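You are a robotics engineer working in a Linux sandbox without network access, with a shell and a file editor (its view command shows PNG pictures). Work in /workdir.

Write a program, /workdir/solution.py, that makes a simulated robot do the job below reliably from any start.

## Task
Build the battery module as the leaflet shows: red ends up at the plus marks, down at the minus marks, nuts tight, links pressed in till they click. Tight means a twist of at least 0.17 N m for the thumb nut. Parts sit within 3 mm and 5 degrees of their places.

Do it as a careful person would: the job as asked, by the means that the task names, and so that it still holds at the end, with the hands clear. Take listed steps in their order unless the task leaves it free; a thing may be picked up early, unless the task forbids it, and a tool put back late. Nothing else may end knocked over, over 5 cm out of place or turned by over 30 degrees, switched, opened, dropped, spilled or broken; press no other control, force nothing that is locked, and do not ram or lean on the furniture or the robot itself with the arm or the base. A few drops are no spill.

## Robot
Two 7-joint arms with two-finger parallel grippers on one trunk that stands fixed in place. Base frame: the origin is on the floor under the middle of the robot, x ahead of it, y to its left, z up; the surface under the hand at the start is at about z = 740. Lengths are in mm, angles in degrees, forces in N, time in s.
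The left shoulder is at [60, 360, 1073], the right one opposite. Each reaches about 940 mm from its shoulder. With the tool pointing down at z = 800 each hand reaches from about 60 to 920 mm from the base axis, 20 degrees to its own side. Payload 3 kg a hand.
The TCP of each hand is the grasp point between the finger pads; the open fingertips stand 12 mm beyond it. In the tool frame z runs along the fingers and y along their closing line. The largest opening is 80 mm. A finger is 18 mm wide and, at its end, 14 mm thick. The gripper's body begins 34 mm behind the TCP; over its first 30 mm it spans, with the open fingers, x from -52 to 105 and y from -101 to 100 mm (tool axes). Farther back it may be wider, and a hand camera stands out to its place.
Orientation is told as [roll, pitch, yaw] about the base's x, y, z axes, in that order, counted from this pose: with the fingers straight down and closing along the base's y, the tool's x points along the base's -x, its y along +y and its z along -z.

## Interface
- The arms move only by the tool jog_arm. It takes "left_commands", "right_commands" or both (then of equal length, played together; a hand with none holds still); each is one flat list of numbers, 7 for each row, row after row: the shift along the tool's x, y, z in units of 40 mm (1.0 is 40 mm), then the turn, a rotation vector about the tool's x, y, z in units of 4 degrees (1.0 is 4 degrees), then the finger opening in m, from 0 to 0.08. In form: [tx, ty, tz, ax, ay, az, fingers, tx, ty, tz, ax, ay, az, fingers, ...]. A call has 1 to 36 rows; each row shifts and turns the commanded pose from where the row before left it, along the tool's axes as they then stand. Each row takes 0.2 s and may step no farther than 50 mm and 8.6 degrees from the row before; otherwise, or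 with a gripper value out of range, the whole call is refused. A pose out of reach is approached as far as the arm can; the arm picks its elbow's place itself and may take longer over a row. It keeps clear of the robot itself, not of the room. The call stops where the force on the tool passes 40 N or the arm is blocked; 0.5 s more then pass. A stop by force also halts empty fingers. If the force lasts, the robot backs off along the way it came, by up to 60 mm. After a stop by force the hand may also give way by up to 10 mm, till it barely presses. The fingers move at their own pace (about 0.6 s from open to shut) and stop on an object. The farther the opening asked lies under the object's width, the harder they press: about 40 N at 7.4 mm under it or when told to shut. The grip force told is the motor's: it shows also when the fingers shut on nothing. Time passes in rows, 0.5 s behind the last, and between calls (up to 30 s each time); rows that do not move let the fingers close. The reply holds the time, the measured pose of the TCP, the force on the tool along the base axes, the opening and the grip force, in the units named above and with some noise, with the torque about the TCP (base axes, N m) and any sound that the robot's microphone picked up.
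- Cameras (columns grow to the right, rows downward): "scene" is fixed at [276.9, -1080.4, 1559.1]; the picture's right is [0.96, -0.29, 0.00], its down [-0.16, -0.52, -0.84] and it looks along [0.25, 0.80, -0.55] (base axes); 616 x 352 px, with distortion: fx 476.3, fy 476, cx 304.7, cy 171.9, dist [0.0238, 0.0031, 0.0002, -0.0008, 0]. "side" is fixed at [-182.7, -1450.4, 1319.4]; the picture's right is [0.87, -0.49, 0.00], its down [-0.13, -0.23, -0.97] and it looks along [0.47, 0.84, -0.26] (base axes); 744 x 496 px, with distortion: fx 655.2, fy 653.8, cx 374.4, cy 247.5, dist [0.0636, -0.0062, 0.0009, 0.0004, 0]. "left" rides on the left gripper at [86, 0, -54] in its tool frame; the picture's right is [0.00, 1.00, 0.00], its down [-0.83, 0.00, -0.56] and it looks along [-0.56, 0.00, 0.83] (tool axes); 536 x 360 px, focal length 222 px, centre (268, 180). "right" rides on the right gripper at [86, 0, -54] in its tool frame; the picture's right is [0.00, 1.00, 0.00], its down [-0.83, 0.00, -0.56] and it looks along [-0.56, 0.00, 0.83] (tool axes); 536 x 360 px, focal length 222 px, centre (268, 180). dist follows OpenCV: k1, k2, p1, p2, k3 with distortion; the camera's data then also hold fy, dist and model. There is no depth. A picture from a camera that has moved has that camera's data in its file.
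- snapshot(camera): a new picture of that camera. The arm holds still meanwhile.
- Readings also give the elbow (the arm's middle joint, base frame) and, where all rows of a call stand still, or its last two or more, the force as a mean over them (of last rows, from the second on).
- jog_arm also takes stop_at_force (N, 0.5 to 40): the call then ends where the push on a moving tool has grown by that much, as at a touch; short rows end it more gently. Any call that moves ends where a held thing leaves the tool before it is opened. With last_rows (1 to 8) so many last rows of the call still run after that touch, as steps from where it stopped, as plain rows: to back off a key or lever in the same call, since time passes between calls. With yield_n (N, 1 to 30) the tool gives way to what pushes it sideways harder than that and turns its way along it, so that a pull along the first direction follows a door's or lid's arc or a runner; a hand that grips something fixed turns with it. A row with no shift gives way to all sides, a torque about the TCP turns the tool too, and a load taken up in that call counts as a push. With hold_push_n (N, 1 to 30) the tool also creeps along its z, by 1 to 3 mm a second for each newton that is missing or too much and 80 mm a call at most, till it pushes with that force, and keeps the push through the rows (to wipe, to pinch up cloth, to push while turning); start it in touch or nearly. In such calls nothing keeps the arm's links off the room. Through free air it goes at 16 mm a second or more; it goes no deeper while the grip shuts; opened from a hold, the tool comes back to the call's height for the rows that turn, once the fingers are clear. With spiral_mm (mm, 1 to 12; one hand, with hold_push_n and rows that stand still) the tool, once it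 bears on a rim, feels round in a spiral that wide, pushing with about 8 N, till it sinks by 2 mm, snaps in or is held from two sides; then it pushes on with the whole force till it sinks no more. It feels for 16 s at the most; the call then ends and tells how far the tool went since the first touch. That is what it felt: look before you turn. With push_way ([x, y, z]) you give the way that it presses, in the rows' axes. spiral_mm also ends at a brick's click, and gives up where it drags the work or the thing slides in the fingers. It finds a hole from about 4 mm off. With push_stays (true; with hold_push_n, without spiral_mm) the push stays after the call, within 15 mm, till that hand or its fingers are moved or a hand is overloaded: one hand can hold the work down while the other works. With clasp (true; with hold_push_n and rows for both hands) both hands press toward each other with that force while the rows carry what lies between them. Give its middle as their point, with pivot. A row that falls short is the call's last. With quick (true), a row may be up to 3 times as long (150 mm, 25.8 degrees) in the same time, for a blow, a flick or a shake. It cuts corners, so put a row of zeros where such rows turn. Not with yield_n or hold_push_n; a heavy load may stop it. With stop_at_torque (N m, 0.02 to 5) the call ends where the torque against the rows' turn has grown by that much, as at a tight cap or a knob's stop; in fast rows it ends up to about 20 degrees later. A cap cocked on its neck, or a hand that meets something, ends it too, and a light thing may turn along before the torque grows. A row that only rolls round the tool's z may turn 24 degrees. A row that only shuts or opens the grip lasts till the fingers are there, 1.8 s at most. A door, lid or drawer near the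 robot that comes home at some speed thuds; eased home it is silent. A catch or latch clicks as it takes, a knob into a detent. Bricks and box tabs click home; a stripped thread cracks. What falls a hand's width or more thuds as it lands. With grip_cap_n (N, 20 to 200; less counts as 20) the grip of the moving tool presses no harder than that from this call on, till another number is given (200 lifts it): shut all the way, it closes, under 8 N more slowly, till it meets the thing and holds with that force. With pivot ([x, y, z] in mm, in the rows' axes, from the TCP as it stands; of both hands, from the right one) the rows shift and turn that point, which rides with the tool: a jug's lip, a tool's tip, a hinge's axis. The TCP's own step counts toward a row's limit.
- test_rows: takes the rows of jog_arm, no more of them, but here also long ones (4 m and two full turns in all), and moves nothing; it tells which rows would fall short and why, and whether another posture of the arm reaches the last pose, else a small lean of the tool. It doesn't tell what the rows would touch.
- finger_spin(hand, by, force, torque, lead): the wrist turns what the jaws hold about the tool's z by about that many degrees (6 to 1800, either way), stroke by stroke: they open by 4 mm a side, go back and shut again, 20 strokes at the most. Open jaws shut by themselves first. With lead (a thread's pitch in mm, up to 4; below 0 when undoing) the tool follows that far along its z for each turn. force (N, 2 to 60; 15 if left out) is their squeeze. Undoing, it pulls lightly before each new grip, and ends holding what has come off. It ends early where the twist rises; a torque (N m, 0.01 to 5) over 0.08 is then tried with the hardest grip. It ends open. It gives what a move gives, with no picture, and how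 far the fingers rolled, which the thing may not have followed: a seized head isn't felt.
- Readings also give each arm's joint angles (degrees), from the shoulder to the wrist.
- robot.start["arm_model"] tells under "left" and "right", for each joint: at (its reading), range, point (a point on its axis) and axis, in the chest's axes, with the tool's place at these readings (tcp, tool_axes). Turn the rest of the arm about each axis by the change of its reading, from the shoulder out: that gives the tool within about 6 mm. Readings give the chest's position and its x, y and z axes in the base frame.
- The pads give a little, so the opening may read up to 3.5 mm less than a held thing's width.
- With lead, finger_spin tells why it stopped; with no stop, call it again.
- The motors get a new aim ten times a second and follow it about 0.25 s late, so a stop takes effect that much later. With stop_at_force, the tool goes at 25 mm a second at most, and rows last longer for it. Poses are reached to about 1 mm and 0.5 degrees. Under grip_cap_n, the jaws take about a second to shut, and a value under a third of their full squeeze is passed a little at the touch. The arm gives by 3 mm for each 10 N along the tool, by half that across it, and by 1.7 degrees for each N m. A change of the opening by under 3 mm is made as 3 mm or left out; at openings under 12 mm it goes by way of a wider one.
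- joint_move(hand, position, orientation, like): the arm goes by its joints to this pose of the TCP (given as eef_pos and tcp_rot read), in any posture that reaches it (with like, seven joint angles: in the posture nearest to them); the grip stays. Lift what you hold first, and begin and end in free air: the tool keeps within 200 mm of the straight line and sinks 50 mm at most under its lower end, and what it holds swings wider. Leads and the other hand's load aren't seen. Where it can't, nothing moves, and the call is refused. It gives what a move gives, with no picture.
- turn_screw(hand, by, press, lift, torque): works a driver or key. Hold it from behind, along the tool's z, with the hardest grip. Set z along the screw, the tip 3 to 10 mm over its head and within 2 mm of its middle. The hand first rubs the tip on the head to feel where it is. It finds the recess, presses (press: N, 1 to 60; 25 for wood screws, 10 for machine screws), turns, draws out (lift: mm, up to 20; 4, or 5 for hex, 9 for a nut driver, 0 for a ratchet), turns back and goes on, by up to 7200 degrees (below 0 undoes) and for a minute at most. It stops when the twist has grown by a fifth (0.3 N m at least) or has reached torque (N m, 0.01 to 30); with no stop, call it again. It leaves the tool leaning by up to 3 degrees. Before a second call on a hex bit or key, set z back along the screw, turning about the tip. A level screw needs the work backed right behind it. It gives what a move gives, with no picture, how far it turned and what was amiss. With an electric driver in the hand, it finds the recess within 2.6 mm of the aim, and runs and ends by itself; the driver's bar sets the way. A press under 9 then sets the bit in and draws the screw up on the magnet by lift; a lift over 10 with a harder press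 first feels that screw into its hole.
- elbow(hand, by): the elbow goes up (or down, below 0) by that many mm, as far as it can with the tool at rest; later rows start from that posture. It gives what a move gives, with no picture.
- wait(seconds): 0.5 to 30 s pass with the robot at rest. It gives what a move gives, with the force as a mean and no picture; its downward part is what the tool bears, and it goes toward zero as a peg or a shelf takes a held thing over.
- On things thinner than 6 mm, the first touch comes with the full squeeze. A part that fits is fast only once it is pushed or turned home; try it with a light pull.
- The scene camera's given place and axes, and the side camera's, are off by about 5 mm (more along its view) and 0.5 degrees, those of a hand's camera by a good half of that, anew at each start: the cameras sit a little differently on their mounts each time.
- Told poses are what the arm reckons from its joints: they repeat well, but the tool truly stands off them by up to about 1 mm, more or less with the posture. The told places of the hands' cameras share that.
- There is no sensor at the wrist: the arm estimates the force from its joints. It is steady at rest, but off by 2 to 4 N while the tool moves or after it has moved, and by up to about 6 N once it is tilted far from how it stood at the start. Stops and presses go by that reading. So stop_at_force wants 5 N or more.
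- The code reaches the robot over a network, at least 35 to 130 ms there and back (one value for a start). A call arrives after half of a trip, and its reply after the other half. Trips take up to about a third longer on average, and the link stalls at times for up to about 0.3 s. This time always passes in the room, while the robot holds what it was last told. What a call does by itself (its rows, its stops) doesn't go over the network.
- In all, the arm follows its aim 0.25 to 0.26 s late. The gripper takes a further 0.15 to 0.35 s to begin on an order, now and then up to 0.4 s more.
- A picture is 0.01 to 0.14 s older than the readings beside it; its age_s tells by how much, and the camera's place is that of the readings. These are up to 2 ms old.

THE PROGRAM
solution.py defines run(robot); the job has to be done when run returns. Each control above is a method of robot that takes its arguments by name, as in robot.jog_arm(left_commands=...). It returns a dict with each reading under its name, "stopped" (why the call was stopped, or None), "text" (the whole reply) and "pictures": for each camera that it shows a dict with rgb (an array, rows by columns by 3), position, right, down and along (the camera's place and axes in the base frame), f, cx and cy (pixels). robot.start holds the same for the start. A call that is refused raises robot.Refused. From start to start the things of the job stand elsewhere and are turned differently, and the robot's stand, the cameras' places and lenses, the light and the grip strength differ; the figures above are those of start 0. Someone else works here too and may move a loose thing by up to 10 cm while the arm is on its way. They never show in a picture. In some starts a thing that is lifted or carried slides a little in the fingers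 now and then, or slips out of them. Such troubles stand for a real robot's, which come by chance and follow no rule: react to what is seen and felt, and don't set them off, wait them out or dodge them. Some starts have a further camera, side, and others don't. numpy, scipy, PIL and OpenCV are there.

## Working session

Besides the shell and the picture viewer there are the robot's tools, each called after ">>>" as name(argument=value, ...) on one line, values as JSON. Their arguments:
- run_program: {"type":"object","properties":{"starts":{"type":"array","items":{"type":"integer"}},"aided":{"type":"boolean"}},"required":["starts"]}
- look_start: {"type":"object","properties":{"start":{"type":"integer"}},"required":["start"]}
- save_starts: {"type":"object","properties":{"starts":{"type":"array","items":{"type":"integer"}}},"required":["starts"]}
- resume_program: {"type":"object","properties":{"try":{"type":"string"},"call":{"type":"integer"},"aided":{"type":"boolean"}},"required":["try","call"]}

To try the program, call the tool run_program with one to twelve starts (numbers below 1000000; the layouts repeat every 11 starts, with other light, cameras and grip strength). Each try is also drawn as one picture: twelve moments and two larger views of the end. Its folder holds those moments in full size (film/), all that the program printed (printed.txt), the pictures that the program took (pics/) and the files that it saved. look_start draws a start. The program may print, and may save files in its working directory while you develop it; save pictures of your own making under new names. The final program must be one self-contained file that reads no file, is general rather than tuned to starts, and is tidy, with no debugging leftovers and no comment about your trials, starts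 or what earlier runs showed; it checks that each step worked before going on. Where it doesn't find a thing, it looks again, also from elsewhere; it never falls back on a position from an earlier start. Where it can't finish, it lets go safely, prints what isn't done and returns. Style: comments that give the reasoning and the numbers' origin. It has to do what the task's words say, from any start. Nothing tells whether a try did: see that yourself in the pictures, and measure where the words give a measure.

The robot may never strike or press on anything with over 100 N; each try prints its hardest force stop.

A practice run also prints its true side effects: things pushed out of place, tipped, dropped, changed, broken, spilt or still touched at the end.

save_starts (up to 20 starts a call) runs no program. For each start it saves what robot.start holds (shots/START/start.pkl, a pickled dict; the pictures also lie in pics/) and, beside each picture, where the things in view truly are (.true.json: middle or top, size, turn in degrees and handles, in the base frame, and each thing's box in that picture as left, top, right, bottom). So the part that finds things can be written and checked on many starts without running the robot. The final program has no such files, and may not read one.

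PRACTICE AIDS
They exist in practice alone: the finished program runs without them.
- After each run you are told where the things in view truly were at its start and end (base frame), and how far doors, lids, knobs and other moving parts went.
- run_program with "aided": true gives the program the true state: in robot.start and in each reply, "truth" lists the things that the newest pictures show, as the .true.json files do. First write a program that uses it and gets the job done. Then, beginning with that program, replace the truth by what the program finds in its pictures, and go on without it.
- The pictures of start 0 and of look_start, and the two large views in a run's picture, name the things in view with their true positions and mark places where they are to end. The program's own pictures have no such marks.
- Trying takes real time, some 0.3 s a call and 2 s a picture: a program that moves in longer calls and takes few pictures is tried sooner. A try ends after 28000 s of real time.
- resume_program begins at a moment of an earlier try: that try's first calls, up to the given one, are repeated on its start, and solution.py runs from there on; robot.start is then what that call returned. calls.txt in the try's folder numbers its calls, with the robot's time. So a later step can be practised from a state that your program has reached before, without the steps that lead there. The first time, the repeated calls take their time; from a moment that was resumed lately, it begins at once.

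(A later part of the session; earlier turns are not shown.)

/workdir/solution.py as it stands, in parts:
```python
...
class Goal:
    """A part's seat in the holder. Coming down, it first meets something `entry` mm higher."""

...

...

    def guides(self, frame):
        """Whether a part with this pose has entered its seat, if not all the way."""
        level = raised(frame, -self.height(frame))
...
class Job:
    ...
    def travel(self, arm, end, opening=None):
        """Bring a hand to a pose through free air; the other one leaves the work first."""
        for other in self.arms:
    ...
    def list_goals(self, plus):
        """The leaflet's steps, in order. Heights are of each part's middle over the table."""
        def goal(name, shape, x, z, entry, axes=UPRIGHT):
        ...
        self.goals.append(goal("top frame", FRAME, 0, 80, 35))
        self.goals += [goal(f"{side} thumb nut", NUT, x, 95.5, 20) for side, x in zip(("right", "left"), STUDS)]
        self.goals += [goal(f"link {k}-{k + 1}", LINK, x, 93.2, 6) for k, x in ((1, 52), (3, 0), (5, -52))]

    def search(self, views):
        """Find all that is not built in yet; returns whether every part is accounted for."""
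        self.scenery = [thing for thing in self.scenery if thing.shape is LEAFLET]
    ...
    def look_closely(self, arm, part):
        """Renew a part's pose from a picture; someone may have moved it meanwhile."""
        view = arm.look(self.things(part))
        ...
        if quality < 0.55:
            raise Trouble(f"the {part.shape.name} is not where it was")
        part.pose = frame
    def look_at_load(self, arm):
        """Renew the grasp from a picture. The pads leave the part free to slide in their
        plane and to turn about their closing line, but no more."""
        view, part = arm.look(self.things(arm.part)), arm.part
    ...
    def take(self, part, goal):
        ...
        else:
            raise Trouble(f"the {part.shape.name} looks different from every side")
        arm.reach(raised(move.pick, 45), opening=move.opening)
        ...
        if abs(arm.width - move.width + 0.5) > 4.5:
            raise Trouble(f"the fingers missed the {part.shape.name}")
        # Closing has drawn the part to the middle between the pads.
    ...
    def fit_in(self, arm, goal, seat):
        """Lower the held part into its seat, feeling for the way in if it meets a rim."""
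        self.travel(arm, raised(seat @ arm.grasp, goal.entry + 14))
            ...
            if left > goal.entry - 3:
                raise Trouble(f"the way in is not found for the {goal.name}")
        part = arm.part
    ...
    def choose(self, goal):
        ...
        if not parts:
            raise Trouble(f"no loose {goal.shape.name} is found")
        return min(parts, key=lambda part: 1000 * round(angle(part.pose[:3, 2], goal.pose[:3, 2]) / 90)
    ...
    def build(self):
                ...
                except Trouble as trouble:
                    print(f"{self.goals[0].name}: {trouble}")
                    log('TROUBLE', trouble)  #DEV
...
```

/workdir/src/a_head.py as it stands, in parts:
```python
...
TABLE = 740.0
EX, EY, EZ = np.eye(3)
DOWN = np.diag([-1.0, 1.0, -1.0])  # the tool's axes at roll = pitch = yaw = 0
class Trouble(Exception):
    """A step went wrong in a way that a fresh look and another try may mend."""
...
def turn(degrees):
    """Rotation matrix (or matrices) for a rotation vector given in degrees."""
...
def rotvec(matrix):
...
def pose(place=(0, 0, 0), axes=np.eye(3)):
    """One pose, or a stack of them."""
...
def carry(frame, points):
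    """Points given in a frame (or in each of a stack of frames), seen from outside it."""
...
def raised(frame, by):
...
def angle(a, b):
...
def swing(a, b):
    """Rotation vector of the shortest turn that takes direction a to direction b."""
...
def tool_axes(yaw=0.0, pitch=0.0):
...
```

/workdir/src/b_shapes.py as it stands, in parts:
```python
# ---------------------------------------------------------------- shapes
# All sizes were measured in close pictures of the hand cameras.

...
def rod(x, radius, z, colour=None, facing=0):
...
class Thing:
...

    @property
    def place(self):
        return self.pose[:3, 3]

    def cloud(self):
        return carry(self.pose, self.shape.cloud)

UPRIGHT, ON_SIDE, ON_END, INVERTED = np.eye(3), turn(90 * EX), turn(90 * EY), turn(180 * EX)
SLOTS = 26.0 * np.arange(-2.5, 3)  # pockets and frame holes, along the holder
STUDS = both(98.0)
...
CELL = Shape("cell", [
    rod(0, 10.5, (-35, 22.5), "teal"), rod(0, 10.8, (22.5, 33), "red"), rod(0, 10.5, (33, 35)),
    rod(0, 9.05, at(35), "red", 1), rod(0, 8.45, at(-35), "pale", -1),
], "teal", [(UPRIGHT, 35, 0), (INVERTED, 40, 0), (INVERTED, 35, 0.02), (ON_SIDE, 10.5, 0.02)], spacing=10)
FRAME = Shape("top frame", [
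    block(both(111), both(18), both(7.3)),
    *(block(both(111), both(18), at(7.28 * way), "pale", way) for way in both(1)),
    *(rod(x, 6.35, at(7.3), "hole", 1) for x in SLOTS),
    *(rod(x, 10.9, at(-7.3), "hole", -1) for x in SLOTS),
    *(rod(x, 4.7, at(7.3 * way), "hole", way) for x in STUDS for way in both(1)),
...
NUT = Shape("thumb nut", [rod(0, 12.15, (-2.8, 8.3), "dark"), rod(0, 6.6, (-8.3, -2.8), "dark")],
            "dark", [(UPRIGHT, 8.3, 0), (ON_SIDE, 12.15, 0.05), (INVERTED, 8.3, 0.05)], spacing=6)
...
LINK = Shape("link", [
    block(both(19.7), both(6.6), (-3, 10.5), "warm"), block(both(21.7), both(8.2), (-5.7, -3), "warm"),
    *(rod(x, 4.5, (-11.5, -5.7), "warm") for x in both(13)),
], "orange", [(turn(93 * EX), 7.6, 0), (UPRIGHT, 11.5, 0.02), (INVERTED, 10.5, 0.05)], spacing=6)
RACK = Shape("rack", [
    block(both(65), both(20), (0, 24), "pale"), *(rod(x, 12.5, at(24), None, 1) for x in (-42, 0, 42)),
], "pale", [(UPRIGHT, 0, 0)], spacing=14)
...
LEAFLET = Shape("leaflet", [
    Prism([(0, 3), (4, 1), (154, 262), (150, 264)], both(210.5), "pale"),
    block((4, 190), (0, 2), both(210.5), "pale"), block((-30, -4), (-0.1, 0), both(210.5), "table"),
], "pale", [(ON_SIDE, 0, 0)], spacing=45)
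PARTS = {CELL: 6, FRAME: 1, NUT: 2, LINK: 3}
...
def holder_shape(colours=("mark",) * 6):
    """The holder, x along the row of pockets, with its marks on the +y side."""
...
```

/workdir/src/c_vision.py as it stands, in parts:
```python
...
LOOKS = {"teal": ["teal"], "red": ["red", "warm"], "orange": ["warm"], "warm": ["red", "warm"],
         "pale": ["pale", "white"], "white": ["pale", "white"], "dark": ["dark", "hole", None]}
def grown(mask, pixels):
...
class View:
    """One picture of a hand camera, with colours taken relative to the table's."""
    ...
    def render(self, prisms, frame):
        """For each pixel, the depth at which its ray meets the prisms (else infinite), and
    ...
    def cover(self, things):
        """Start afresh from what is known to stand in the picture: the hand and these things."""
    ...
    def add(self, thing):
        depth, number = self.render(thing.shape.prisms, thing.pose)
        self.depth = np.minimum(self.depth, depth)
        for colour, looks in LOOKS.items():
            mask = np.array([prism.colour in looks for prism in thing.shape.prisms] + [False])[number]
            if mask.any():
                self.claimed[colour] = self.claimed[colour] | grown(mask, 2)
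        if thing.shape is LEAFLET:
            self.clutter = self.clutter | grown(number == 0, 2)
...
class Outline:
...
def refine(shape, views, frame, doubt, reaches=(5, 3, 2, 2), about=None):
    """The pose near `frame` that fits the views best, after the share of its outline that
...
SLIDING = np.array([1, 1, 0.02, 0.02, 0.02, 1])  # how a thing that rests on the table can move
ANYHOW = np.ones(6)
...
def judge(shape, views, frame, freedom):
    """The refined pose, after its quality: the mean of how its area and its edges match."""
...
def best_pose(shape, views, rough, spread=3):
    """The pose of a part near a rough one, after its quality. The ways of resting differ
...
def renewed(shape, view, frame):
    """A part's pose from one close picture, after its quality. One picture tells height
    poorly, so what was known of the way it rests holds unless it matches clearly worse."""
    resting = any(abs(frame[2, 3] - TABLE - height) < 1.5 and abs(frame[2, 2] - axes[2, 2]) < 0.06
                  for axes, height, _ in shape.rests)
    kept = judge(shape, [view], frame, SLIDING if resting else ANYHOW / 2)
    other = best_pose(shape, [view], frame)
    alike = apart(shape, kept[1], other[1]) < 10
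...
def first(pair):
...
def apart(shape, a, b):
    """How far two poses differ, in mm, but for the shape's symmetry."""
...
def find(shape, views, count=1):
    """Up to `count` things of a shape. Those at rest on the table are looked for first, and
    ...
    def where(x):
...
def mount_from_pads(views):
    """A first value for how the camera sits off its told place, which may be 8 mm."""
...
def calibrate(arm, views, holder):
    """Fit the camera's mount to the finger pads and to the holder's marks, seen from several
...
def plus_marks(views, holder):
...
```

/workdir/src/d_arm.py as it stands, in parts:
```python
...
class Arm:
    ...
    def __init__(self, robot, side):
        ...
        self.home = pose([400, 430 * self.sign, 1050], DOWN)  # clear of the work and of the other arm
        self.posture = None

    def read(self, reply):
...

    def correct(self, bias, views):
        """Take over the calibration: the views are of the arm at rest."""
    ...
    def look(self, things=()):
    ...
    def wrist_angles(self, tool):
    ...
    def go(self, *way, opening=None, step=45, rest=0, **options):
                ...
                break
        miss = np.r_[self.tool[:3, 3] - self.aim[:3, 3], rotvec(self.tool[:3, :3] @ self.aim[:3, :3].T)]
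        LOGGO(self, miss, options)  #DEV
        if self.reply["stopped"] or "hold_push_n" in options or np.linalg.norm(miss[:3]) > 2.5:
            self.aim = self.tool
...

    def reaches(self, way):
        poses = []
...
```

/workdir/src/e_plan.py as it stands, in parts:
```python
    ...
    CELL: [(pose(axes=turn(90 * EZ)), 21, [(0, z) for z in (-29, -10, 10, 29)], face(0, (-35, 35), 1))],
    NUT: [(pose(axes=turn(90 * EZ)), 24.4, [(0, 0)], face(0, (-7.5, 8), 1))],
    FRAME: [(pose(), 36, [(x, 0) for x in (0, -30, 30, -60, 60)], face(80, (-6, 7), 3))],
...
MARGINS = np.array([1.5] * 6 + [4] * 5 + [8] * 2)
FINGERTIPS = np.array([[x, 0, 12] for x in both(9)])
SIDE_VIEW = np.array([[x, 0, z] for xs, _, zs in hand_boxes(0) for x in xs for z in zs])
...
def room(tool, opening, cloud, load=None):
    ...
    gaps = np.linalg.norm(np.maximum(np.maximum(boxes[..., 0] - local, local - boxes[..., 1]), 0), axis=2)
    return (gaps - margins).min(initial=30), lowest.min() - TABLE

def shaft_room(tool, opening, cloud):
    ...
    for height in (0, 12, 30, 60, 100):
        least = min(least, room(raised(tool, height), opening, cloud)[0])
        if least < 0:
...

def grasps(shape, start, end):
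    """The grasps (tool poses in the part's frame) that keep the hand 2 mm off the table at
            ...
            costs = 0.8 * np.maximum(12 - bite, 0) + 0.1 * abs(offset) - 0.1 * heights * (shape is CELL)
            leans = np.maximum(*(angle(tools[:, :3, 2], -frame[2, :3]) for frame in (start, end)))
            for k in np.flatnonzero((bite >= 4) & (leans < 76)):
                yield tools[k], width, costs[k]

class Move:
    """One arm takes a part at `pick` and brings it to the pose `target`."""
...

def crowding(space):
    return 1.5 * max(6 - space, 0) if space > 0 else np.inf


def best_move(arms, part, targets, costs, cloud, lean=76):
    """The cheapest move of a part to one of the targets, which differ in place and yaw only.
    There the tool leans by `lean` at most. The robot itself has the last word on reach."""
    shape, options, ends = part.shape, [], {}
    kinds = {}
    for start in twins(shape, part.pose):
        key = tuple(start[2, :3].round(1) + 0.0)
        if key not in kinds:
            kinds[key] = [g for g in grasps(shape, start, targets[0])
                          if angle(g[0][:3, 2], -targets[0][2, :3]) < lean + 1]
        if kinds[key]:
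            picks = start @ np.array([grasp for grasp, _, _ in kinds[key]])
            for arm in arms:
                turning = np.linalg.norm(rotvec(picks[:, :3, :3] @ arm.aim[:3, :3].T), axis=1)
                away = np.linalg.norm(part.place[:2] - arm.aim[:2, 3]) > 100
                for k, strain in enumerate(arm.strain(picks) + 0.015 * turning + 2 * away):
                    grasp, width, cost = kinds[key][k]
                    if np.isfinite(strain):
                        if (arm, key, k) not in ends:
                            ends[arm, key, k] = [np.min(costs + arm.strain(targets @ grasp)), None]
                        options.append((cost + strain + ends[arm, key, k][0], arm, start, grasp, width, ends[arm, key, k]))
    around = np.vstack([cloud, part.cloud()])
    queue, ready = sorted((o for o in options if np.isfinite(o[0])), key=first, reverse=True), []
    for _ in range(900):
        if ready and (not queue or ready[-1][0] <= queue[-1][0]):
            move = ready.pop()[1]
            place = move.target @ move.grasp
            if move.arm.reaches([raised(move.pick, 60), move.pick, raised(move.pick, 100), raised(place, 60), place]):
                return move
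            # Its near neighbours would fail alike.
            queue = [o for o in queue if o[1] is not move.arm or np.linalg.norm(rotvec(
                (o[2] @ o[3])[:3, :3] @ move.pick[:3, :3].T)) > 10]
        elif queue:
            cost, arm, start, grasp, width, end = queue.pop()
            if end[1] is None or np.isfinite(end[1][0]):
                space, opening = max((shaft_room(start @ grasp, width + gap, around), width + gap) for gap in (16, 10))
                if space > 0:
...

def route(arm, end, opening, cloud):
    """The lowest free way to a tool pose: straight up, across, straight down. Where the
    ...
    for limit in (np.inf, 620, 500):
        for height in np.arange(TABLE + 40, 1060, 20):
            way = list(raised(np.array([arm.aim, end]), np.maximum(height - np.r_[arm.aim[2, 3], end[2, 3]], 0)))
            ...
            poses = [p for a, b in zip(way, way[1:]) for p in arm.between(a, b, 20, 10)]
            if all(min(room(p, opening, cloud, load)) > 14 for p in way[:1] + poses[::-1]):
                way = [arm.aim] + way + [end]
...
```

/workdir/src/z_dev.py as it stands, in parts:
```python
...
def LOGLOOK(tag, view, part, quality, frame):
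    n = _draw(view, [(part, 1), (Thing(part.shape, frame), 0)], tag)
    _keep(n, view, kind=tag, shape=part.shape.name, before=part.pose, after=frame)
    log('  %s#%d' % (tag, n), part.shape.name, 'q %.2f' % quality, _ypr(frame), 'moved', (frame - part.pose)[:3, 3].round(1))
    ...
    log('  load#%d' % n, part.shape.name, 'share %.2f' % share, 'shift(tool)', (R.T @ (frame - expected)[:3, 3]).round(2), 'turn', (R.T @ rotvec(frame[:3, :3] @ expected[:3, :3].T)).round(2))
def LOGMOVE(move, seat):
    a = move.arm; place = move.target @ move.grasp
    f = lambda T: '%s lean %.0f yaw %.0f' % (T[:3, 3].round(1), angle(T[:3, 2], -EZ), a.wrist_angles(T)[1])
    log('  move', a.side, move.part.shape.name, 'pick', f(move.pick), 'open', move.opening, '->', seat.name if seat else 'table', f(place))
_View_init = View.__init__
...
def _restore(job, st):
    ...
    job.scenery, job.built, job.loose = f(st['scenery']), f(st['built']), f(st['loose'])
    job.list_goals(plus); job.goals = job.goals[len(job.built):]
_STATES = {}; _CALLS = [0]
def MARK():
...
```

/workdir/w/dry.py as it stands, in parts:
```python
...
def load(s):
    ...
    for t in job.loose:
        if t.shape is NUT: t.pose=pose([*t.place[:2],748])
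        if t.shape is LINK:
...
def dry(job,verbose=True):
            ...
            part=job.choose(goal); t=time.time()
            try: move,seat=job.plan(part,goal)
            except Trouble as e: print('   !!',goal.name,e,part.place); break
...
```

```bash
cd /workdir; export OMP_NUM_THREADS=1 OPENBLAS_NUM_THREADS=1
python3 - <<'E'
p='src/b_shapes.py'; s=open(p).read()
s=s.replace('''rod(0, 10.5, (-35, 22.5), "teal"), rod(0, 10.8, (22.5, 33), "red"), rod(0, 10.5, (33, 35)),''','''rod(0, 10.4, (-34.2, 22.5), "teal"), rod(0, 10.8, (22.5, 33), "red"),
    rod(0, 9.5, (-35, -34.2)), rod(0, 10.5, (33, 35)),''')
open(p,'w').write(s)
p='src/c_vision.py'; s=open(p).read()
a=s.index('    resting = any('); b=s.index('    other = best_pose(shape, [view], frame)')
s=s[:a]+'''    freedom = ANYHOW / 2
    for axes, height, _ in shape.rests:
        up = frame[2, :3]  # in the part's axes
        level = axes[2] if abs(axes[2, 2]) > 0.9 else np.r_[up[:2] / max(np.hypot(*up[:2]), 0.01), axes[2, 2]]
        if abs(frame[2, 3] - TABLE - height) < 2.5 and angle(up, level) < 6:
            frame = pose([*frame[:2, 3], TABLE + height], frame[:3, :3] @ turn(swing(level, up)))
            freedom = SLIDING
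    kept = judge(shape, [view], frame, freedom)
'''+s[b:]
s=s.replace('''        depth, number = self.render(thing.shape.prisms, thing.pose)
        self.depth = np.minimum(self.depth, depth)
        for colour, looks in LOOKS.items():
            mask = np.array([prism.colour in looks for prism in thing.shape.prisms] + [False])[number]
            if mask.any():
                self.claimed[colour] = self.claimed[colour] | grown(mask, 2)
''','''        depth, number = self.render(thing.shape.prisms, thing.pose)
        front = depth < self.depth
        self.depth = np.minimum(self.depth, depth)
        for colour, looks in LOOKS.items() if front.any() else ():
            mask = np.array([prism.colour in looks for prism in thing.shape.prisms] + [False])[number]
            self.claimed[colour] = (self.claimed[colour] & grown(~front, 2)) | grown(mask & front, 2)
''')
open(p,'w').write(s)

p='src/d_arm.py'; s=open(p).read()
s=s.replace('''        miss = np.r_[self.tool''','''        free = not self.reply["stopped"] and "hold_push_n" not in options
        if free and np.linalg.norm(self.tool[:3, 3] - self.aim[:3, 3]) > 2.5:  # stretched far, it is slow
            LOGGO(self, self.tool[:3, 3] - self.aim[:3, 3], {})  #DEV
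            self.read(self.robot.jog_arm(**self.rows([self.aim] * 5)))
        miss = np.r_[self.tool''')
s=s.replace('''        if self.reply["stopped"] or "hold_push_n" in options or np.linalg.norm(miss[:3]) > 2.5:''','''        if not free or np.linalg.norm(miss[:3]) > 2.5:''')
s=s.replace('''    def reaches(self, way):''','''    def push(self, force, **options):
        """Press straight down with a force, till the load sinks no more."""
        way = [float(value) for value in -self.tool[2, :3]]
        self.go(rest=4, hold_push_n=force, push_way=way, **options)

    def reaches(self, way):''')
open(p,'w').write(s)

p='src/e_plan.py'; s=open(p).read()
a=s.index('class Move:'); b=s.index('def route(')
s=s[:a]+'''def crowding(space):
    return 1.5 * max(6 - space, 0) if space > 0 else np.inf


class Targets:
    """Poses for a part that differ in place and yaw only, each with a cost.
    There the tool may lean by `lean` at most."""

    def __init__(self, poses, costs, lean=76):
        self.poses, self.costs, self.lean = poses, costs, lean

    def rough_costs(self, arm, grasp):
        return self.costs + arm.strain(self.poses @ grasp)

    def best(self, arm, grasp, width, cloud):
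        """The cheapest pose at which this grasp has room to open, after its cost."""
        costs, best = self.rough_costs(arm, grasp), (np.inf, None)
        for k in np.argsort(costs):
            if costs[k] < best[0]:
                space = shaft_room(self.poses[k] @ grasp, width + RELEASE, cloud)
                best = min(best, (costs[k] + crowding(space), self.poses[k]), key=first)
        return best


class Move:
    """One arm takes a part with the tool at `pick` and brings it to the pose `target`."""

    def __init__(self, arm, pick, grasp, width):
        self.arm, self.pick, self.grasp, self.width = arm, pick, grasp, width
        self.opening = self.target = None

    def way(self):
        place = self.target @ self.grasp
        return [raised(self.pick, 60), self.pick, raised(self.pick, 90), raised(place, 50), place]


def rough_moves(arms, part, targets):
    """All moves within the arms' reach, each after the least that it can cost."""
    kinds = {}
    for start in twins(part.shape, part.pose):
        kind = tuple(start[2, :3].round(1) + 0.0)  # twins with the same side up share their grasps
        if kind not in kinds:
            kinds[kind] = [(grasp, width, cost, [targets.rough_costs(arm, grasp).min() for arm in arms])
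                           for grasp, width, cost in grasps(part.shape, start, targets.poses[0], targets.lean)]
        for k, arm in enumerate(arms) if kinds[kind] else ():
            picks = start @ np.array([grasp for grasp, *_ in kinds[kind]])
            turning = np.linalg.norm(rotvec(picks[:, :3, :3] @ arm.aim[:3, :3].T), axis=1)
            idle = np.linalg.norm(arm.aim[:3, 3] - arm.home[:3, 3]) < 20
            for pick, strain, (grasp, width, cost, ends) in zip(picks, arm.strain(picks) + 0.015 * turning, kinds[kind]):
                if np.isfinite(strain + ends[k]):
                    yield cost + strain + 2 * idle + ends[k], Move(arm, pick, grasp, width)


def best_move(arms, part, targets, cloud, possible):
    """The cheapest move that has room at both ends and passes the test `possible`.
    Room is costly to work out, so that is done only while a move may yet be the best."""
    queue, ready, ends = sorted(rough_moves(arms, part, targets), key=first, reverse=True), [], {}
    around = np.vstack([cloud, part.cloud()])
    while queue or ready:
        if ready and (not queue or ready[-1][0] <= queue[-1][0]):
            move = ready.pop()[1]
            if possible(move):
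                return move
            for others in (queue, ready):  # its near neighbours would fail alike
                others[:] = [pair for pair in others if pair[1].arm is not move.arm
                             or np.linalg.norm(rotvec(pair[1].pick[:3, :3] @ move.pick[:3, :3].T)) > 16]
            continue
        cost, move = queue.pop()
        space, move.opening = max((shaft_room(move.pick, move.width + gap, around), move.width + gap) for gap in (16, 10))
        if space > 0:
            key = move.arm, move.grasp.tobytes()
            if key not in ends:
                ends[key] = targets.best(move.arm, move.grasp, move.width, cloud)
            end_cost, move.target = ends[key]
            if move.target is not None:
                cost += crowding(space) + end_cost - targets.rough_costs(move.arm, move.grasp).min()
                ready = sorted(ready + [(cost, move)], key=first, reverse=True)
    return None


'''+s[b:]
s=s.replace("def grasps(shape, start, end):","def grasps(shape, start, end, lean):")
s=s.replace('''            leans = np.maximum(*(angle(tools[:, :3, 2], -frame[2, :3]) for frame in (start, end)))
            for k in np.flatnonzero((bite >= 4) & (leans < 76)):''','''            leans = [angle(tools[:, :3, 2], -frame[2, :3]) for frame in (start, end)]
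            for k in np.flatnonzero((bite >= 4) & (leans[0] < 76) & (leans[1] < lean)):''')
s=s.replace("NUT: [(pose(axes=turn(90 * EZ)), 24.4, [(0, 0)], face(0, (-7.5, 8), 1))],","NUT: [(pose(axes=turn(90 * EZ)), 24.3, [(0, 8)], face(0, (-2.5, 8.3), 0.8))],")
s=s.replace("FINGERTIPS = ","RELEASE = 9  # the fingers open by this much to let go\nFINGERTIPS = ")
s=s.replace('''    return (gaps - margins).min(initial=30), lowest.min() - TABLE''','''    return min((gaps - margins).min(initial=30), 6 * (lowest.min() - TABLE - 1))''')
s=s.replace("least = min(least, room(raised(tool, height), opening, cloud)[0])","least = min(least, room(raised(tool, height), opening, cloud))")
s=s.replace("if all(min(room(p, opening, cloud, load)) > 14 for","if all(room(p, opening, cloud, load) > 14 for")
s=s.replace("for height in np.arange(TABLE + 40, 1060, 20):","for height in np.arange(TABLE + 60, 1060, 20):")
open(p,'w').write(s)
E
cat > src/f_job.py <<'E'

# ---------------------------------------------------------------- the job

# Where each hand camera looks from (x, y to its own side, z, yaw, pitch), well above the
# cells and short of the leaflet. The second set looks behind what hid a part from the first.
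LOOKOUTS = [[(540, 330, 1000, 0, 10), (760, 330, 980, 0, 10), (660, 90, 980, 0, 10)],
            [(420, 150, 980, 0, 0), (640, 150, 930, -70, 0), (700, 260, 930, 60, 0), (620, 470, 980, 0, 10)]]
# How far the tool may lean while it seats a part. A nut is spun about the tool's axis.
SEATING_LEAN = {CELL: 31, FRAME: 22, NUT: 2, LINK: 22}
TWIST = 0.26  # N m asked of the wrist: half as much again as the 0.17 that counts as tight


class Goal:
    """A part's seat in the holder. Coming down, it first meets something `entry` mm higher."""

    def __init__(self, name, shape, frame, entry):
        self.name, self.shape, self.pose, self.entry = name, shape, frame, entry

    def height(self, frame):
        return frame[2, 3] - self.pose[2, 3]

    def guides(self, frame):
        """Whether a part with this pose has entered its seat, if not all the way."""
        level = raised(frame, -self.height(frame))
        return apart(self.shape, level, self.pose) < 5 and -4 < self.height(frame) < self.entry - 3


class Job:
    def __init__(self, robot):
        self.robot = robot
        self.arms = [Arm(robot, side) for side in ("left", "right")]
        self.holder, self.goals = None, []
        self.scenery, self.built, self.loose = [], [], []  # leaflet and racks; parts in place; the others

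    def things(self, but=None):
        return [t for t in [self.holder] + self.scenery + self.built + self.loose if t and t is not but]

    def cloud(self, but=None):
        return np.vstack([np.zeros((0, 3))] + [thing.cloud() for thing in self.things(but)])

    def park(self, but=None):
        for arm in self.arms:
            if arm is not but and np.linalg.norm(arm.aim[:3, 3] - arm.home[:3, 3]) > 20:
                arm.reach(*route(arm, arm.home, arm.width, self.cloud()))

    def travel(self, arm, end, opening=None):
        """Bring a hand to a pose through free air; the other one leaves the work first."""
        self.park(but=arm)
        way = route(arm, end, max(arm.width, opening or 0), self.cloud())
        if len(way) > 1 and opening is not None:  # the fingers open only once they are up
            arm.reach(way.pop(0))
        arm.reach(*way, opening=opening, rest=1)

    # ---- looking

    def pictures(self, lookouts):
        views = []
        for arm in sorted(self.arms, key=lambda a: a.aim[2, 3]):
            for x, y, z, yaw, pitch in lookouts:
                self.travel(arm, pose([x, y * arm.sign, z], tool_axes(yaw * arm.sign, pitch)), 80)
                views.append(arm.look())
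        return views

    def learn_holder(self):
        """Find the holder and the leaflet, and calibrate both hands. Returns the pictures."""
        views = [View(self.robot.start["pictures"][arm.side], arm) for arm in self.arms]
        for lookouts in LOOKOUTS:
            views += self.pictures(lookouts)
            for arm in self.arms:
                arm.mount = mount_from_pads([view for view in views if view.arm is arm][:2])
            for view in views:
                view.cover([])
            found = find(holder_shape(), views) + find(LEAFLET, views)
            if len(found) == 2 and plus_marks(views, found[0]).sum() == 3:
                break
        else:
            raise Trouble("the holder with its marks and the leaflet are not found")
        self.holder, self.scenery = holder, _ = found[0], found[1:]
        plus = plus_marks(views, holder)
        holder.shape = holder_shape(np.where(plus, "red", "white"))
        seen = []
        for arm in self.arms[::-1]:
            close = []
            for yaw in (0, 75, -75):
                place = [*holder.place[:2] + [-25, 45 * arm.sign], TABLE + 145]
                self.travel(arm, pose(place, tool_axes(yaw * arm.sign)), 80)
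                close.append(arm.look())
            own = [view for view in views if view.arm is arm]
            for view in own:
                view.cover([])
            seen.append((arm, close, calibrate(arm, own + close, holder)))
        middle = np.mean([frame for _, _, frame in seen], 0)
        holder.pose = pose([*middle[:2, 3], TABLE], Rotation.from_matrix(middle[:3, :3]).as_matrix())
        for arm, close, frame in seen:
            arm.correct(holder.place - frame[:3, 3], close)
            log('calib', arm.side, arm.mount, arm.bias, arm.lead, holder.place)  #DEV
        self.list_goals(plus)
        return views + [close[0] for _, close, _ in seen]

    def list_goals(self, plus):
        """The leaflet's steps, in order. Heights are of each part's middle over the table."""
        def goal(name, shape, x, z, entry, axes=UPRIGHT):
            return Goal(name, shape, self.holder.pose @ pose([x, 0, z], axes), entry)

        self.goals = [goal(f"cell {6 - k}", CELL, SLOTS[k], 49, 17, UPRIGHT if plus[k] else INVERTED)
                      for k in sorted(range(6), key=lambda k: (not plus[k], -k))]
        self.goals.append(goal("top frame", FRAME, 0, 83.2, 32))
        self.goals += [goal(f"{side} thumb nut", NUT, x, 98.8, 17) for side, x in zip(("right", "left"), STUDS)]
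        self.goals += [goal(f"link {k}-{k + 1}", LINK, x, 96.2, 6) for k, x in ((1, 52), (3, 0), (5, -52))]

    def search(self, views):
        """Find all that is not built in yet; returns whether every part is accounted for."""
        self.scenery = [thing for thing in self.scenery if thing.shape is LEAFLET]
        self.loose = []
        for view in views:
            view.cover(self.things())
        for shape in (FRAME, RACK, CELL, LINK, NUT):
            if shape is RACK:
                self.scenery += find(RACK, views, 2)
            else:
                self.loose += find(shape, views, PARTS[shape] - sum(part.shape is shape for part in self.built))
        LOGSURVEY(self, views)  #DEV
        return len(self.loose + self.built) == sum(PARTS.values())

    def survey(self, views=()):
        views = list(views)
        for lookouts in LOOKOUTS[bool(views):]:
            if views and self.search(views):
                return
            views += self.pictures(lookouts)
        self.search(views)

    def look_closely(self, arm, part):
        """Renew a part's pose from a picture; someone may have moved it meanwhile."""
        view = arm.look(self.things(part))
        quality, frame = renewed(part.shape, view, part.pose)
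        LOGLOOK('close', view, part, quality, frame)  #DEV
        if quality < 0.55:
            raise Trouble(f"the {part.shape.name} is not where it was")
        part.pose = frame

    def look_at_load(self, arm):
        """Renew the grasp from a picture. The pads leave the part free to slide in their
        plane and to turn about their closing line, but no more."""
        view, part = arm.look(self.things()), arm.part
        expected = view.tool @ np.linalg.inv(arm.grasp)
        share, frame = refine(part.shape, [view], expected, [2, 0.2, 2, 0.3, 3, 0.3], (10, 6, 3, 2, 2), view.tool)
        LOGLOAD(view, part, share, expected, frame)  #DEV
        if share > 0.4 and np.abs(carry(frame - expected, part.shape.corners)).max() > 2.5:
            arm.grasp = np.linalg.inv(frame) @ view.tool

    # ---- planning

    def spots(self, part, goal, axes, height):
        """Targets on free table before the holder. Near is good, and so is a place from
        which an arm can go on to the goal."""
        grid = np.array([[x, y, TABLE + height] for x in range(380, 700, 40) for y in range(-400, 401, 40)], float)
        free = cKDTree(self.cloud(part)[:, :2]).query(grid[:, :2])[0] - part.shape.lever
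        onward = np.min([arm.strain(pose(grid, DOWN)) + arm.strain(pose(goal.pose[:3, 3], DOWN)).clip(max=30)
                         for arm in self.arms], 0)
        costs = (onward + 0.2 * np.maximum(60 - free, 0)
                 + 0.01 * sum(np.linalg.norm(grid - place, axis=1) for place in (part.place, goal.pose[:3, 3])))
        best = np.argsort(np.where(free > 15, costs, 1000 - free))[:16]
        yaws = turn(np.arange(0, 360, 30)[:, None] * EZ) @ axes
        return Targets(pose(grid[best, None], yaws).reshape(-1, 4, 4), np.repeat(costs[best], len(yaws)))

    def stages(self, part, goal):
        """Where a part may be brought, the most helpful first, each after its rank: the seat,
        then the table, by how far the part would still have to be turned over."""
        shape = part.shape
        up = goal.pose[:3, 2] if goal.shape is shape else EZ
        if goal.shape is shape and angle(part.pose[:3, 2], up) < 8:
            seats = twins(shape, goal.pose)
            yield -1, Targets(seats, np.zeros(len(seats)), SEATING_LEAN[shape])
        rests = {round(angle(axes[:, 2], up) / 90): (axes, height) for axes, height, _ in shape.rests}
        for rank, (axes, height) in sorted(rests.items(), key=first):
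            for spin in (0, 180) if rank == 1 else (0,):
                yield rank, self.spots(part, goal, axes @ turn(spin * EZ), height)

    def plan(self, part, goal, arms):
        """The next move for a part, and whether it ends in the seat. A stop on the table must
        open the way to a better stage; failing that, any stop nearer by will do."""
        cloud = self.cloud(part)

        def in_reach(move):
            self.park(but=move.arm)
            return move.arm.reaches(move.way())

        def leads_on(move, rank):
            there = Thing(part.shape, move.target)
            self.loose.remove(part)
            better = list(itertools.takewhile(lambda stage: stage[0] < rank, self.stages(there, goal)))
            self.loose.append(part)
            return not better or any(best_move(self.arms, there, targets, cloud, bool) for _, targets in better)

        fallback = None
        for rank, targets in self.stages(part, goal):
            for _ in range(8):
                move = best_move(arms, part, targets, cloud, in_reach)
                if not move:
                    break
                if rank < 0 or leads_on(move, rank):
                    return move, rank < 0
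                fallback = fallback or move
                targets.costs[[apart(LINK, move.target, other) < 45 and angle(move.target[:3, 0], other[:3, 0]) < 40
                               for other in targets.poses]] = np.inf
        if not fallback:
            raise Trouble(f"no room to take the {part.shape.name}")
        return fallback, False

    def choose(self, goal):
        """The part to move next: one that has strayed onto the holder, else the goal's kind
        of part that needs the least turning over and is nearest."""
        for part in self.loose:
            if np.all(abs(carry(np.linalg.inv(self.holder.pose), part.cloud())[:, :2]) < [111, 18], 1).any():
                return part
        parts = [part for part in self.loose if part.shape is goal.shape]
        if not parts:
            raise Trouble(f"no loose {goal.shape.name} is found")
        return min(parts, key=lambda part: 1000 * round(angle(part.pose[:3, 2], goal.pose[:3, 2]) / 90)
                   + np.linalg.norm(part.place - goal.pose[:3, 3]))

    # ---- moving parts

    def approach(self, part, goal):
        """Plan a move, look at the part from just above the grasp, and plan it again."""
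        move, to_seat = self.plan(part, goal, self.arms)
        for _ in range(4):
            seen_from = move
            self.travel(move.arm, raised(move.pick, 45), move.opening)
            self.look_closely(move.arm, part)
            try:
                move, to_seat = self.plan(part, goal, [move.arm])
            except Trouble:
                move, to_seat = self.plan(part, goal, self.arms)
            LOGMOVE(move, part, to_seat)  #DEV
            change = np.linalg.inv(seen_from.pick) @ move.pick
            if move.arm is seen_from.arm and np.linalg.norm(change[:3, 3]) < 12 and np.linalg.norm(rotvec(change[:3, :3])) < 20:
                return move, to_seat
        raise Trouble(f"the {part.shape.name} looks different from every side")

    def take(self, part, move):
        arm = move.arm
        arm.reach(raised(move.pick, 45), opening=move.opening)
        arm.reach(raised(move.pick, 20), stop_at_force=10)
        arm.reach(move.pick, stop_at_force=10, step=5)
        arm.go(opening=0, rest=2)
        if abs(arm.width - move.width) > 4.5:
            arm.go(opening=max(move.opening, arm.width + RELEASE), rest=3)
            raise Trouble(f"the fingers missed the {part.shape.name}")
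        # Closing has drawn the part to the middle between the pads, and square with them.
        grasp = move.grasp @ np.linalg.inv(move.pick) @ arm.tool
        closing = move.grasp[:3, 1]
        arm.part, arm.grasp = part, pose(grasp[:3, 3] - ((grasp - move.grasp)[:3, 3] @ closing) * closing,
                                         turn(swing(grasp[:3, 1], closing)) @ grasp[:3, :3])
        self.loose.remove(part)

    def let_go(self, arm, frame):
        """Open the fingers a little and rise, leaving the part at this pose."""
        part, arm.part = arm.part, None
        part.pose = frame
        self.loose.append(part)
        arm.go(opening=arm.width + RELEASE, rest=3)
        arm.reach(raised(arm.aim, 20), step=10)
        arm.reach(raised(arm.aim, 25), rest=1)
        return part

    def set_down(self, arm, target):
        self.travel(arm, raised(target @ arm.grasp, 40))
        self.look_at_load(arm)
        tool = target @ arm.grasp
        arm.reach(raised(tool, 8))
        arm.go(raised(tool, -1), stop_at_force=6, step=2)
        self.let_go(arm, target)

    def fit_in(self, arm, goal, seat):
        """Lower the held part into its seat, feeling for the way in if it meets a rim."""
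        self.travel(arm, raised(seat @ arm.grasp, goal.entry + 14))
        self.look_at_load(arm)
        tool = seat @ arm.grasp
        for height in (10, 6, 3):  # each step takes out half of what friction left over
            arm.reach(raised(tool, goal.entry + height), rest=1)
        arm.go(raised(tool, -3), stop_at_force=8, step=3)
        LOGFIT('fit_in', arm, goal, tool)  #DEV
        if goal.height(arm.load) > {NUT: 9, LINK: 4}.get(goal.shape, 2):
            arm.push(10, spiral_mm=4)
            LOGFIT('spiral', arm, goal, tool)  #DEV
        if goal.height(arm.load) > goal.entry - 3:
            raise Trouble("the way in is not found")

    def tighten(self, arm, goal):
        """Spin the nut down its thread (1 mm pitch, some 6 turns) till the wrist feels the twist."""
        part, arm.part = arm.part, None
        part.pose = goal.pose
        self.loose.append(part)
        for _ in range(8):
            reply = self.robot.finger_spin(hand=arm.side, by=720, force=15, torque=TWIST, lead=1.0)
            arm.read(reply)
            arm.aim, arm.opening = arm.tool, arm.width
            log('  spun', arm.tool[:3, 3], arm.wrist_angles(arm.tool)[1])  #DEV
            if reply["stopped"]:
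                break
            # The tool sinks faster than the nut; it must not come to rub on the frame.
            lowest = goal.pose[2, 3] + 9
            arm.reach(pose([*goal.pose[:2, 3], max(arm.aim[2, 3], lowest)], tool_axes(arm.wrist_angles(arm.aim)[1])))
        TIGHT(self, arm, goal)  #DEV
        arm.reach(raised(arm.aim, 40))
        return part

    def press(self, arm, goal):
        PRESS(self, arm, goal)  #DEV
        return self.let_go(arm, goal.pose)

    def check(self, arm, part, goal):
        view = arm.look(self.things(part))
        share, frame = refine(part.shape, [view], goal.pose, 5 * ANYHOW / 3)
        LOGLOOK('check', view, Thing(part.shape, goal.pose), share, frame)  #DEV
        self.loose.remove(part)
        self.built.append(part)

    def fill(self, goal):
        for _ in range(8):
            MARK()  #DEV
            part = self.choose(goal)
            move, to_seat = self.approach(part, goal)
            self.take(part, move)
            arm = move.arm
            if not to_seat:
                self.set_down(arm, move.target)
                continue
            self.fit_in(arm, goal, move.target)
            MARK()  #DEV
            if goal.shape is NUT:
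                self.tighten(arm, goal)
            elif goal.shape is LINK:
                self.press(arm, goal)
            else:
                self.let_go(arm, goal.pose)
            return self.check(arm, part, goal)
        raise Trouble("no part can be brought there")

    def recover(self):
        """Put down what a hand still holds, and look at everything anew."""
        for arm in self.arms:
            if arm.part:
                arm.reach(raised(arm.aim, 30))
                arm.part.pose = arm.load
                options = [targets.best(arm, arm.grasp, arm.width, self.cloud())
                           for rank, targets in self.stages(arm.part, self.goals[0]) if rank >= 0]
                self.set_down(arm, next(target for _, target in options if target is not None))
        self.survey()

    def work(self):
        while self.goals:
            for attempt in range(4):
                try:
                    if attempt:
                        self.recover()
                    self.fill(self.goals[0])
                    break
                except Trouble as trouble:
                    print(f"{self.goals[0].name}: {trouble}"[:120])
                    log('TROUBLE', trouble)  #DEV
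            else:
                return
            self.goals.pop(0)


def run(robot):
    job = Job(robot)
    job.survey(job.learn_holder())
    job.work()
    job.park()
E
python3 - <<'E'
p='/workdir/src/f_job.py'; s=open(p).read()
s=s.replace("self.holder, self.scenery = holder, _ = found[0], found[1:]","holder = self.holder = found[0]\n        self.scenery = found[1:]")
open(p,'w').write(s)
p='/workdir/src/d_arm.py'; s=open(p).read()
s=s.replace('''    def correct(self''','''    @property
    def load(self):
        """The pose of what it holds."""
        return self.tool @ np.linalg.inv(self.grasp)

    def correct(self''').replace("        self.posture = None\n","")
open(p,'w').write(s)
p='/workdir/src/z_dev.py'; s=open(p).read()
s=s.replace("def LOGMOVE(move, seat):","def LOGFIT(tag, arm, goal, tool): log(' ', tag, goal.name, 'left %.1f' % goal.height(arm.load), (arm.tool - tool)[:2, 3], short(arm.reply)[:200] if tag == 'spiral' else '')\ndef TIGHT(job, arm, goal): pass\ndef PRESS(job, arm, goal): pass\ndef LOGMOVE(move, part, seat):").replace("move.part.shape.name","part.shape.name").replace("seat.name if seat else 'table'","'SEAT' if seat else 'table'")
open(p,'w').write(s)
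p='/workdir/w/dry.py'; s=open(p).read()
s=s.replace("job.plan(part,goal)","job.plan(part,goal,job.arms)").replace("    job.list_goals(","    job.park=lambda but=None:0\n    job.list_goals(").replace("[*t.place[:2],748])","[*t.place[:2],748.3])")
open(p,'w').write(s)
E
python3 w/dry.py 8 0
```

```text
== start 8
cell 1     l [866. 114. 804.] l27^ y-179 o16 -> SEAT [770.  66. 817.] l27^ y-120 z920/3 0.4+0.0s
cell 3     l [603. 282. 804.] l15v y-113 o16 -> SEAT [770.  14. 818.] l16v y-45 z920/3 0.1+0.0s
cell 5     l [944. 280. 804.] l45v y-24 o16 -> tab [471.   0. 757.] l45^ y-180 z900/3 0.5+0.1s
cell 5     l [471.   0. 757.] l45^ y-180 o16 -> tab [500.   7. 804.] l45v y-90 z844/2 0.4+0.0s
cell 5     l [500.   0. 804.] l24v y-90 o16 -> SEAT [770. -38. 818.] l25v y-45 z860/3 0.2+0.0s
cell 2     l [800. 193. 809.] l6v y-48 o16 -> SEAT [770.  40. 818.] l6v y-90 z940/3 0.5+0.0s
cell 4     l [690. 193. 809.] l6v y-95 o16 -> SEAT [770. -12. 818.] l6v y-90 z920/3 1.8+0.0s
cell 6     l [800. 277. 809.] l15v y-82 o16 -> SEAT [770. -64. 819.] l16v y-75 z940/3 0.6+0.0s
top frame  l [599.  80. 756.] l12v y-70 o16 -> SEAT [770.   1. 832.] l12v y-90 z940/3 0.1+0.0s
 thumb nut r [ 760. -338.  756.] l0 y-0 o16 -> SEAT [770. -97. 848.] l1 y90 z888/2 0.1+0.0s
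 thumb nut r [ 634. -325.  756.] l0 y90 o16 -> tab [620.   0. 756.] l0 y90 z800/3 0.2+0.0s
 thumb nut l [620.   0. 756.] l0 y-0 o16 -> SEAT [770.  99. 846.] l1 y-90 z886/2 0.2+0.0s
link 1-2   l [655. -94. 756.] l15^ y-194 o16 -> tab [617.  -2. 756.] l15^ y30 z820/3 1.4+0.1s
link 1-2   r [608.  -7. 757.] l33v y30 o16 -> tab [610.   0. 765.] l60^ y180 z805/2 0.5+0.0s
link 1-2   l [620.   0. 764.] l21v y-90 o16 -> SEAT [770.  53. 848.] l21v y-90 z888/2 0.6+0.0s
   !! link 3-4 no room to take the link [ 870.  -163.5  747.6]
link 5-6   r [ 692. -183.  757.] l33v y-10 o16 -> tab [ 655. -191.  765.] l60^ y120 z820/3 0.3+0.0s
link 5-6   r [ 660. -200.  764.] l21v y30 o16 -> SEAT [770. -51. 849.] l21v y90 z900/3 0.3+0.0s
== start 0
cell 1     r [790.  35. 804.] l18v y61 o16 -> SEAT [721. -35. 818.] l18v y60 z940/3 0.7+0.0s
cell 3     l [819. 129. 804.] l18v y0 o16 -> SEAT [721. -87. 818.] l18v y-45 z920/3 0.1+0.0s
cell 5     l [821. 248. 804.] l30v y-45 o16 -> SEAT [ 721. -139.  818.] l30v y-45 z920/3 0.0+0.1s
cell 2     l [750.  93. 809.] l6v y-44 o16 -> SEAT [721. -61. 818.] l6v y-90 z940/3 0.7+0.0s
cell 4     r [641.  93. 809.] l0 y1 o16 -> SEAT [ 721. -113.  818.] l1 y90 z920/3 0.1+0.0s
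cell 6     l [750. 177. 809.] l24v y2 o16 -> SEAT [ 721. -165.  818.] l24v y-60 z940/3 1.1+0.0s
top frame  r [535. -29. 754.] l0 y40 o16 -> SEAT [ 721. -100.  830.] l1 y90 z880/3 0.1+0.0s
 thumb nut r [ 814. -242.  756.] l0 y150 o16 -> SEAT [ 721. -198.  847.] l1 y90 z887/2 0.2+0.0s
 thumb nut r [ 575. -384.  756.] l0 y90 o16 -> SEAT [721.  -2. 846.] l1 y90 z886/2 0.1+0.0s
   !! link 1-2 no room to take the link [ 821.6 -191.   747.6]
   !! link 3-4 no room to take the link [ 821.6 -191.   747.6]
   !! link 5-6 no room to take the link [ 821.6 -191.   747.6]
```

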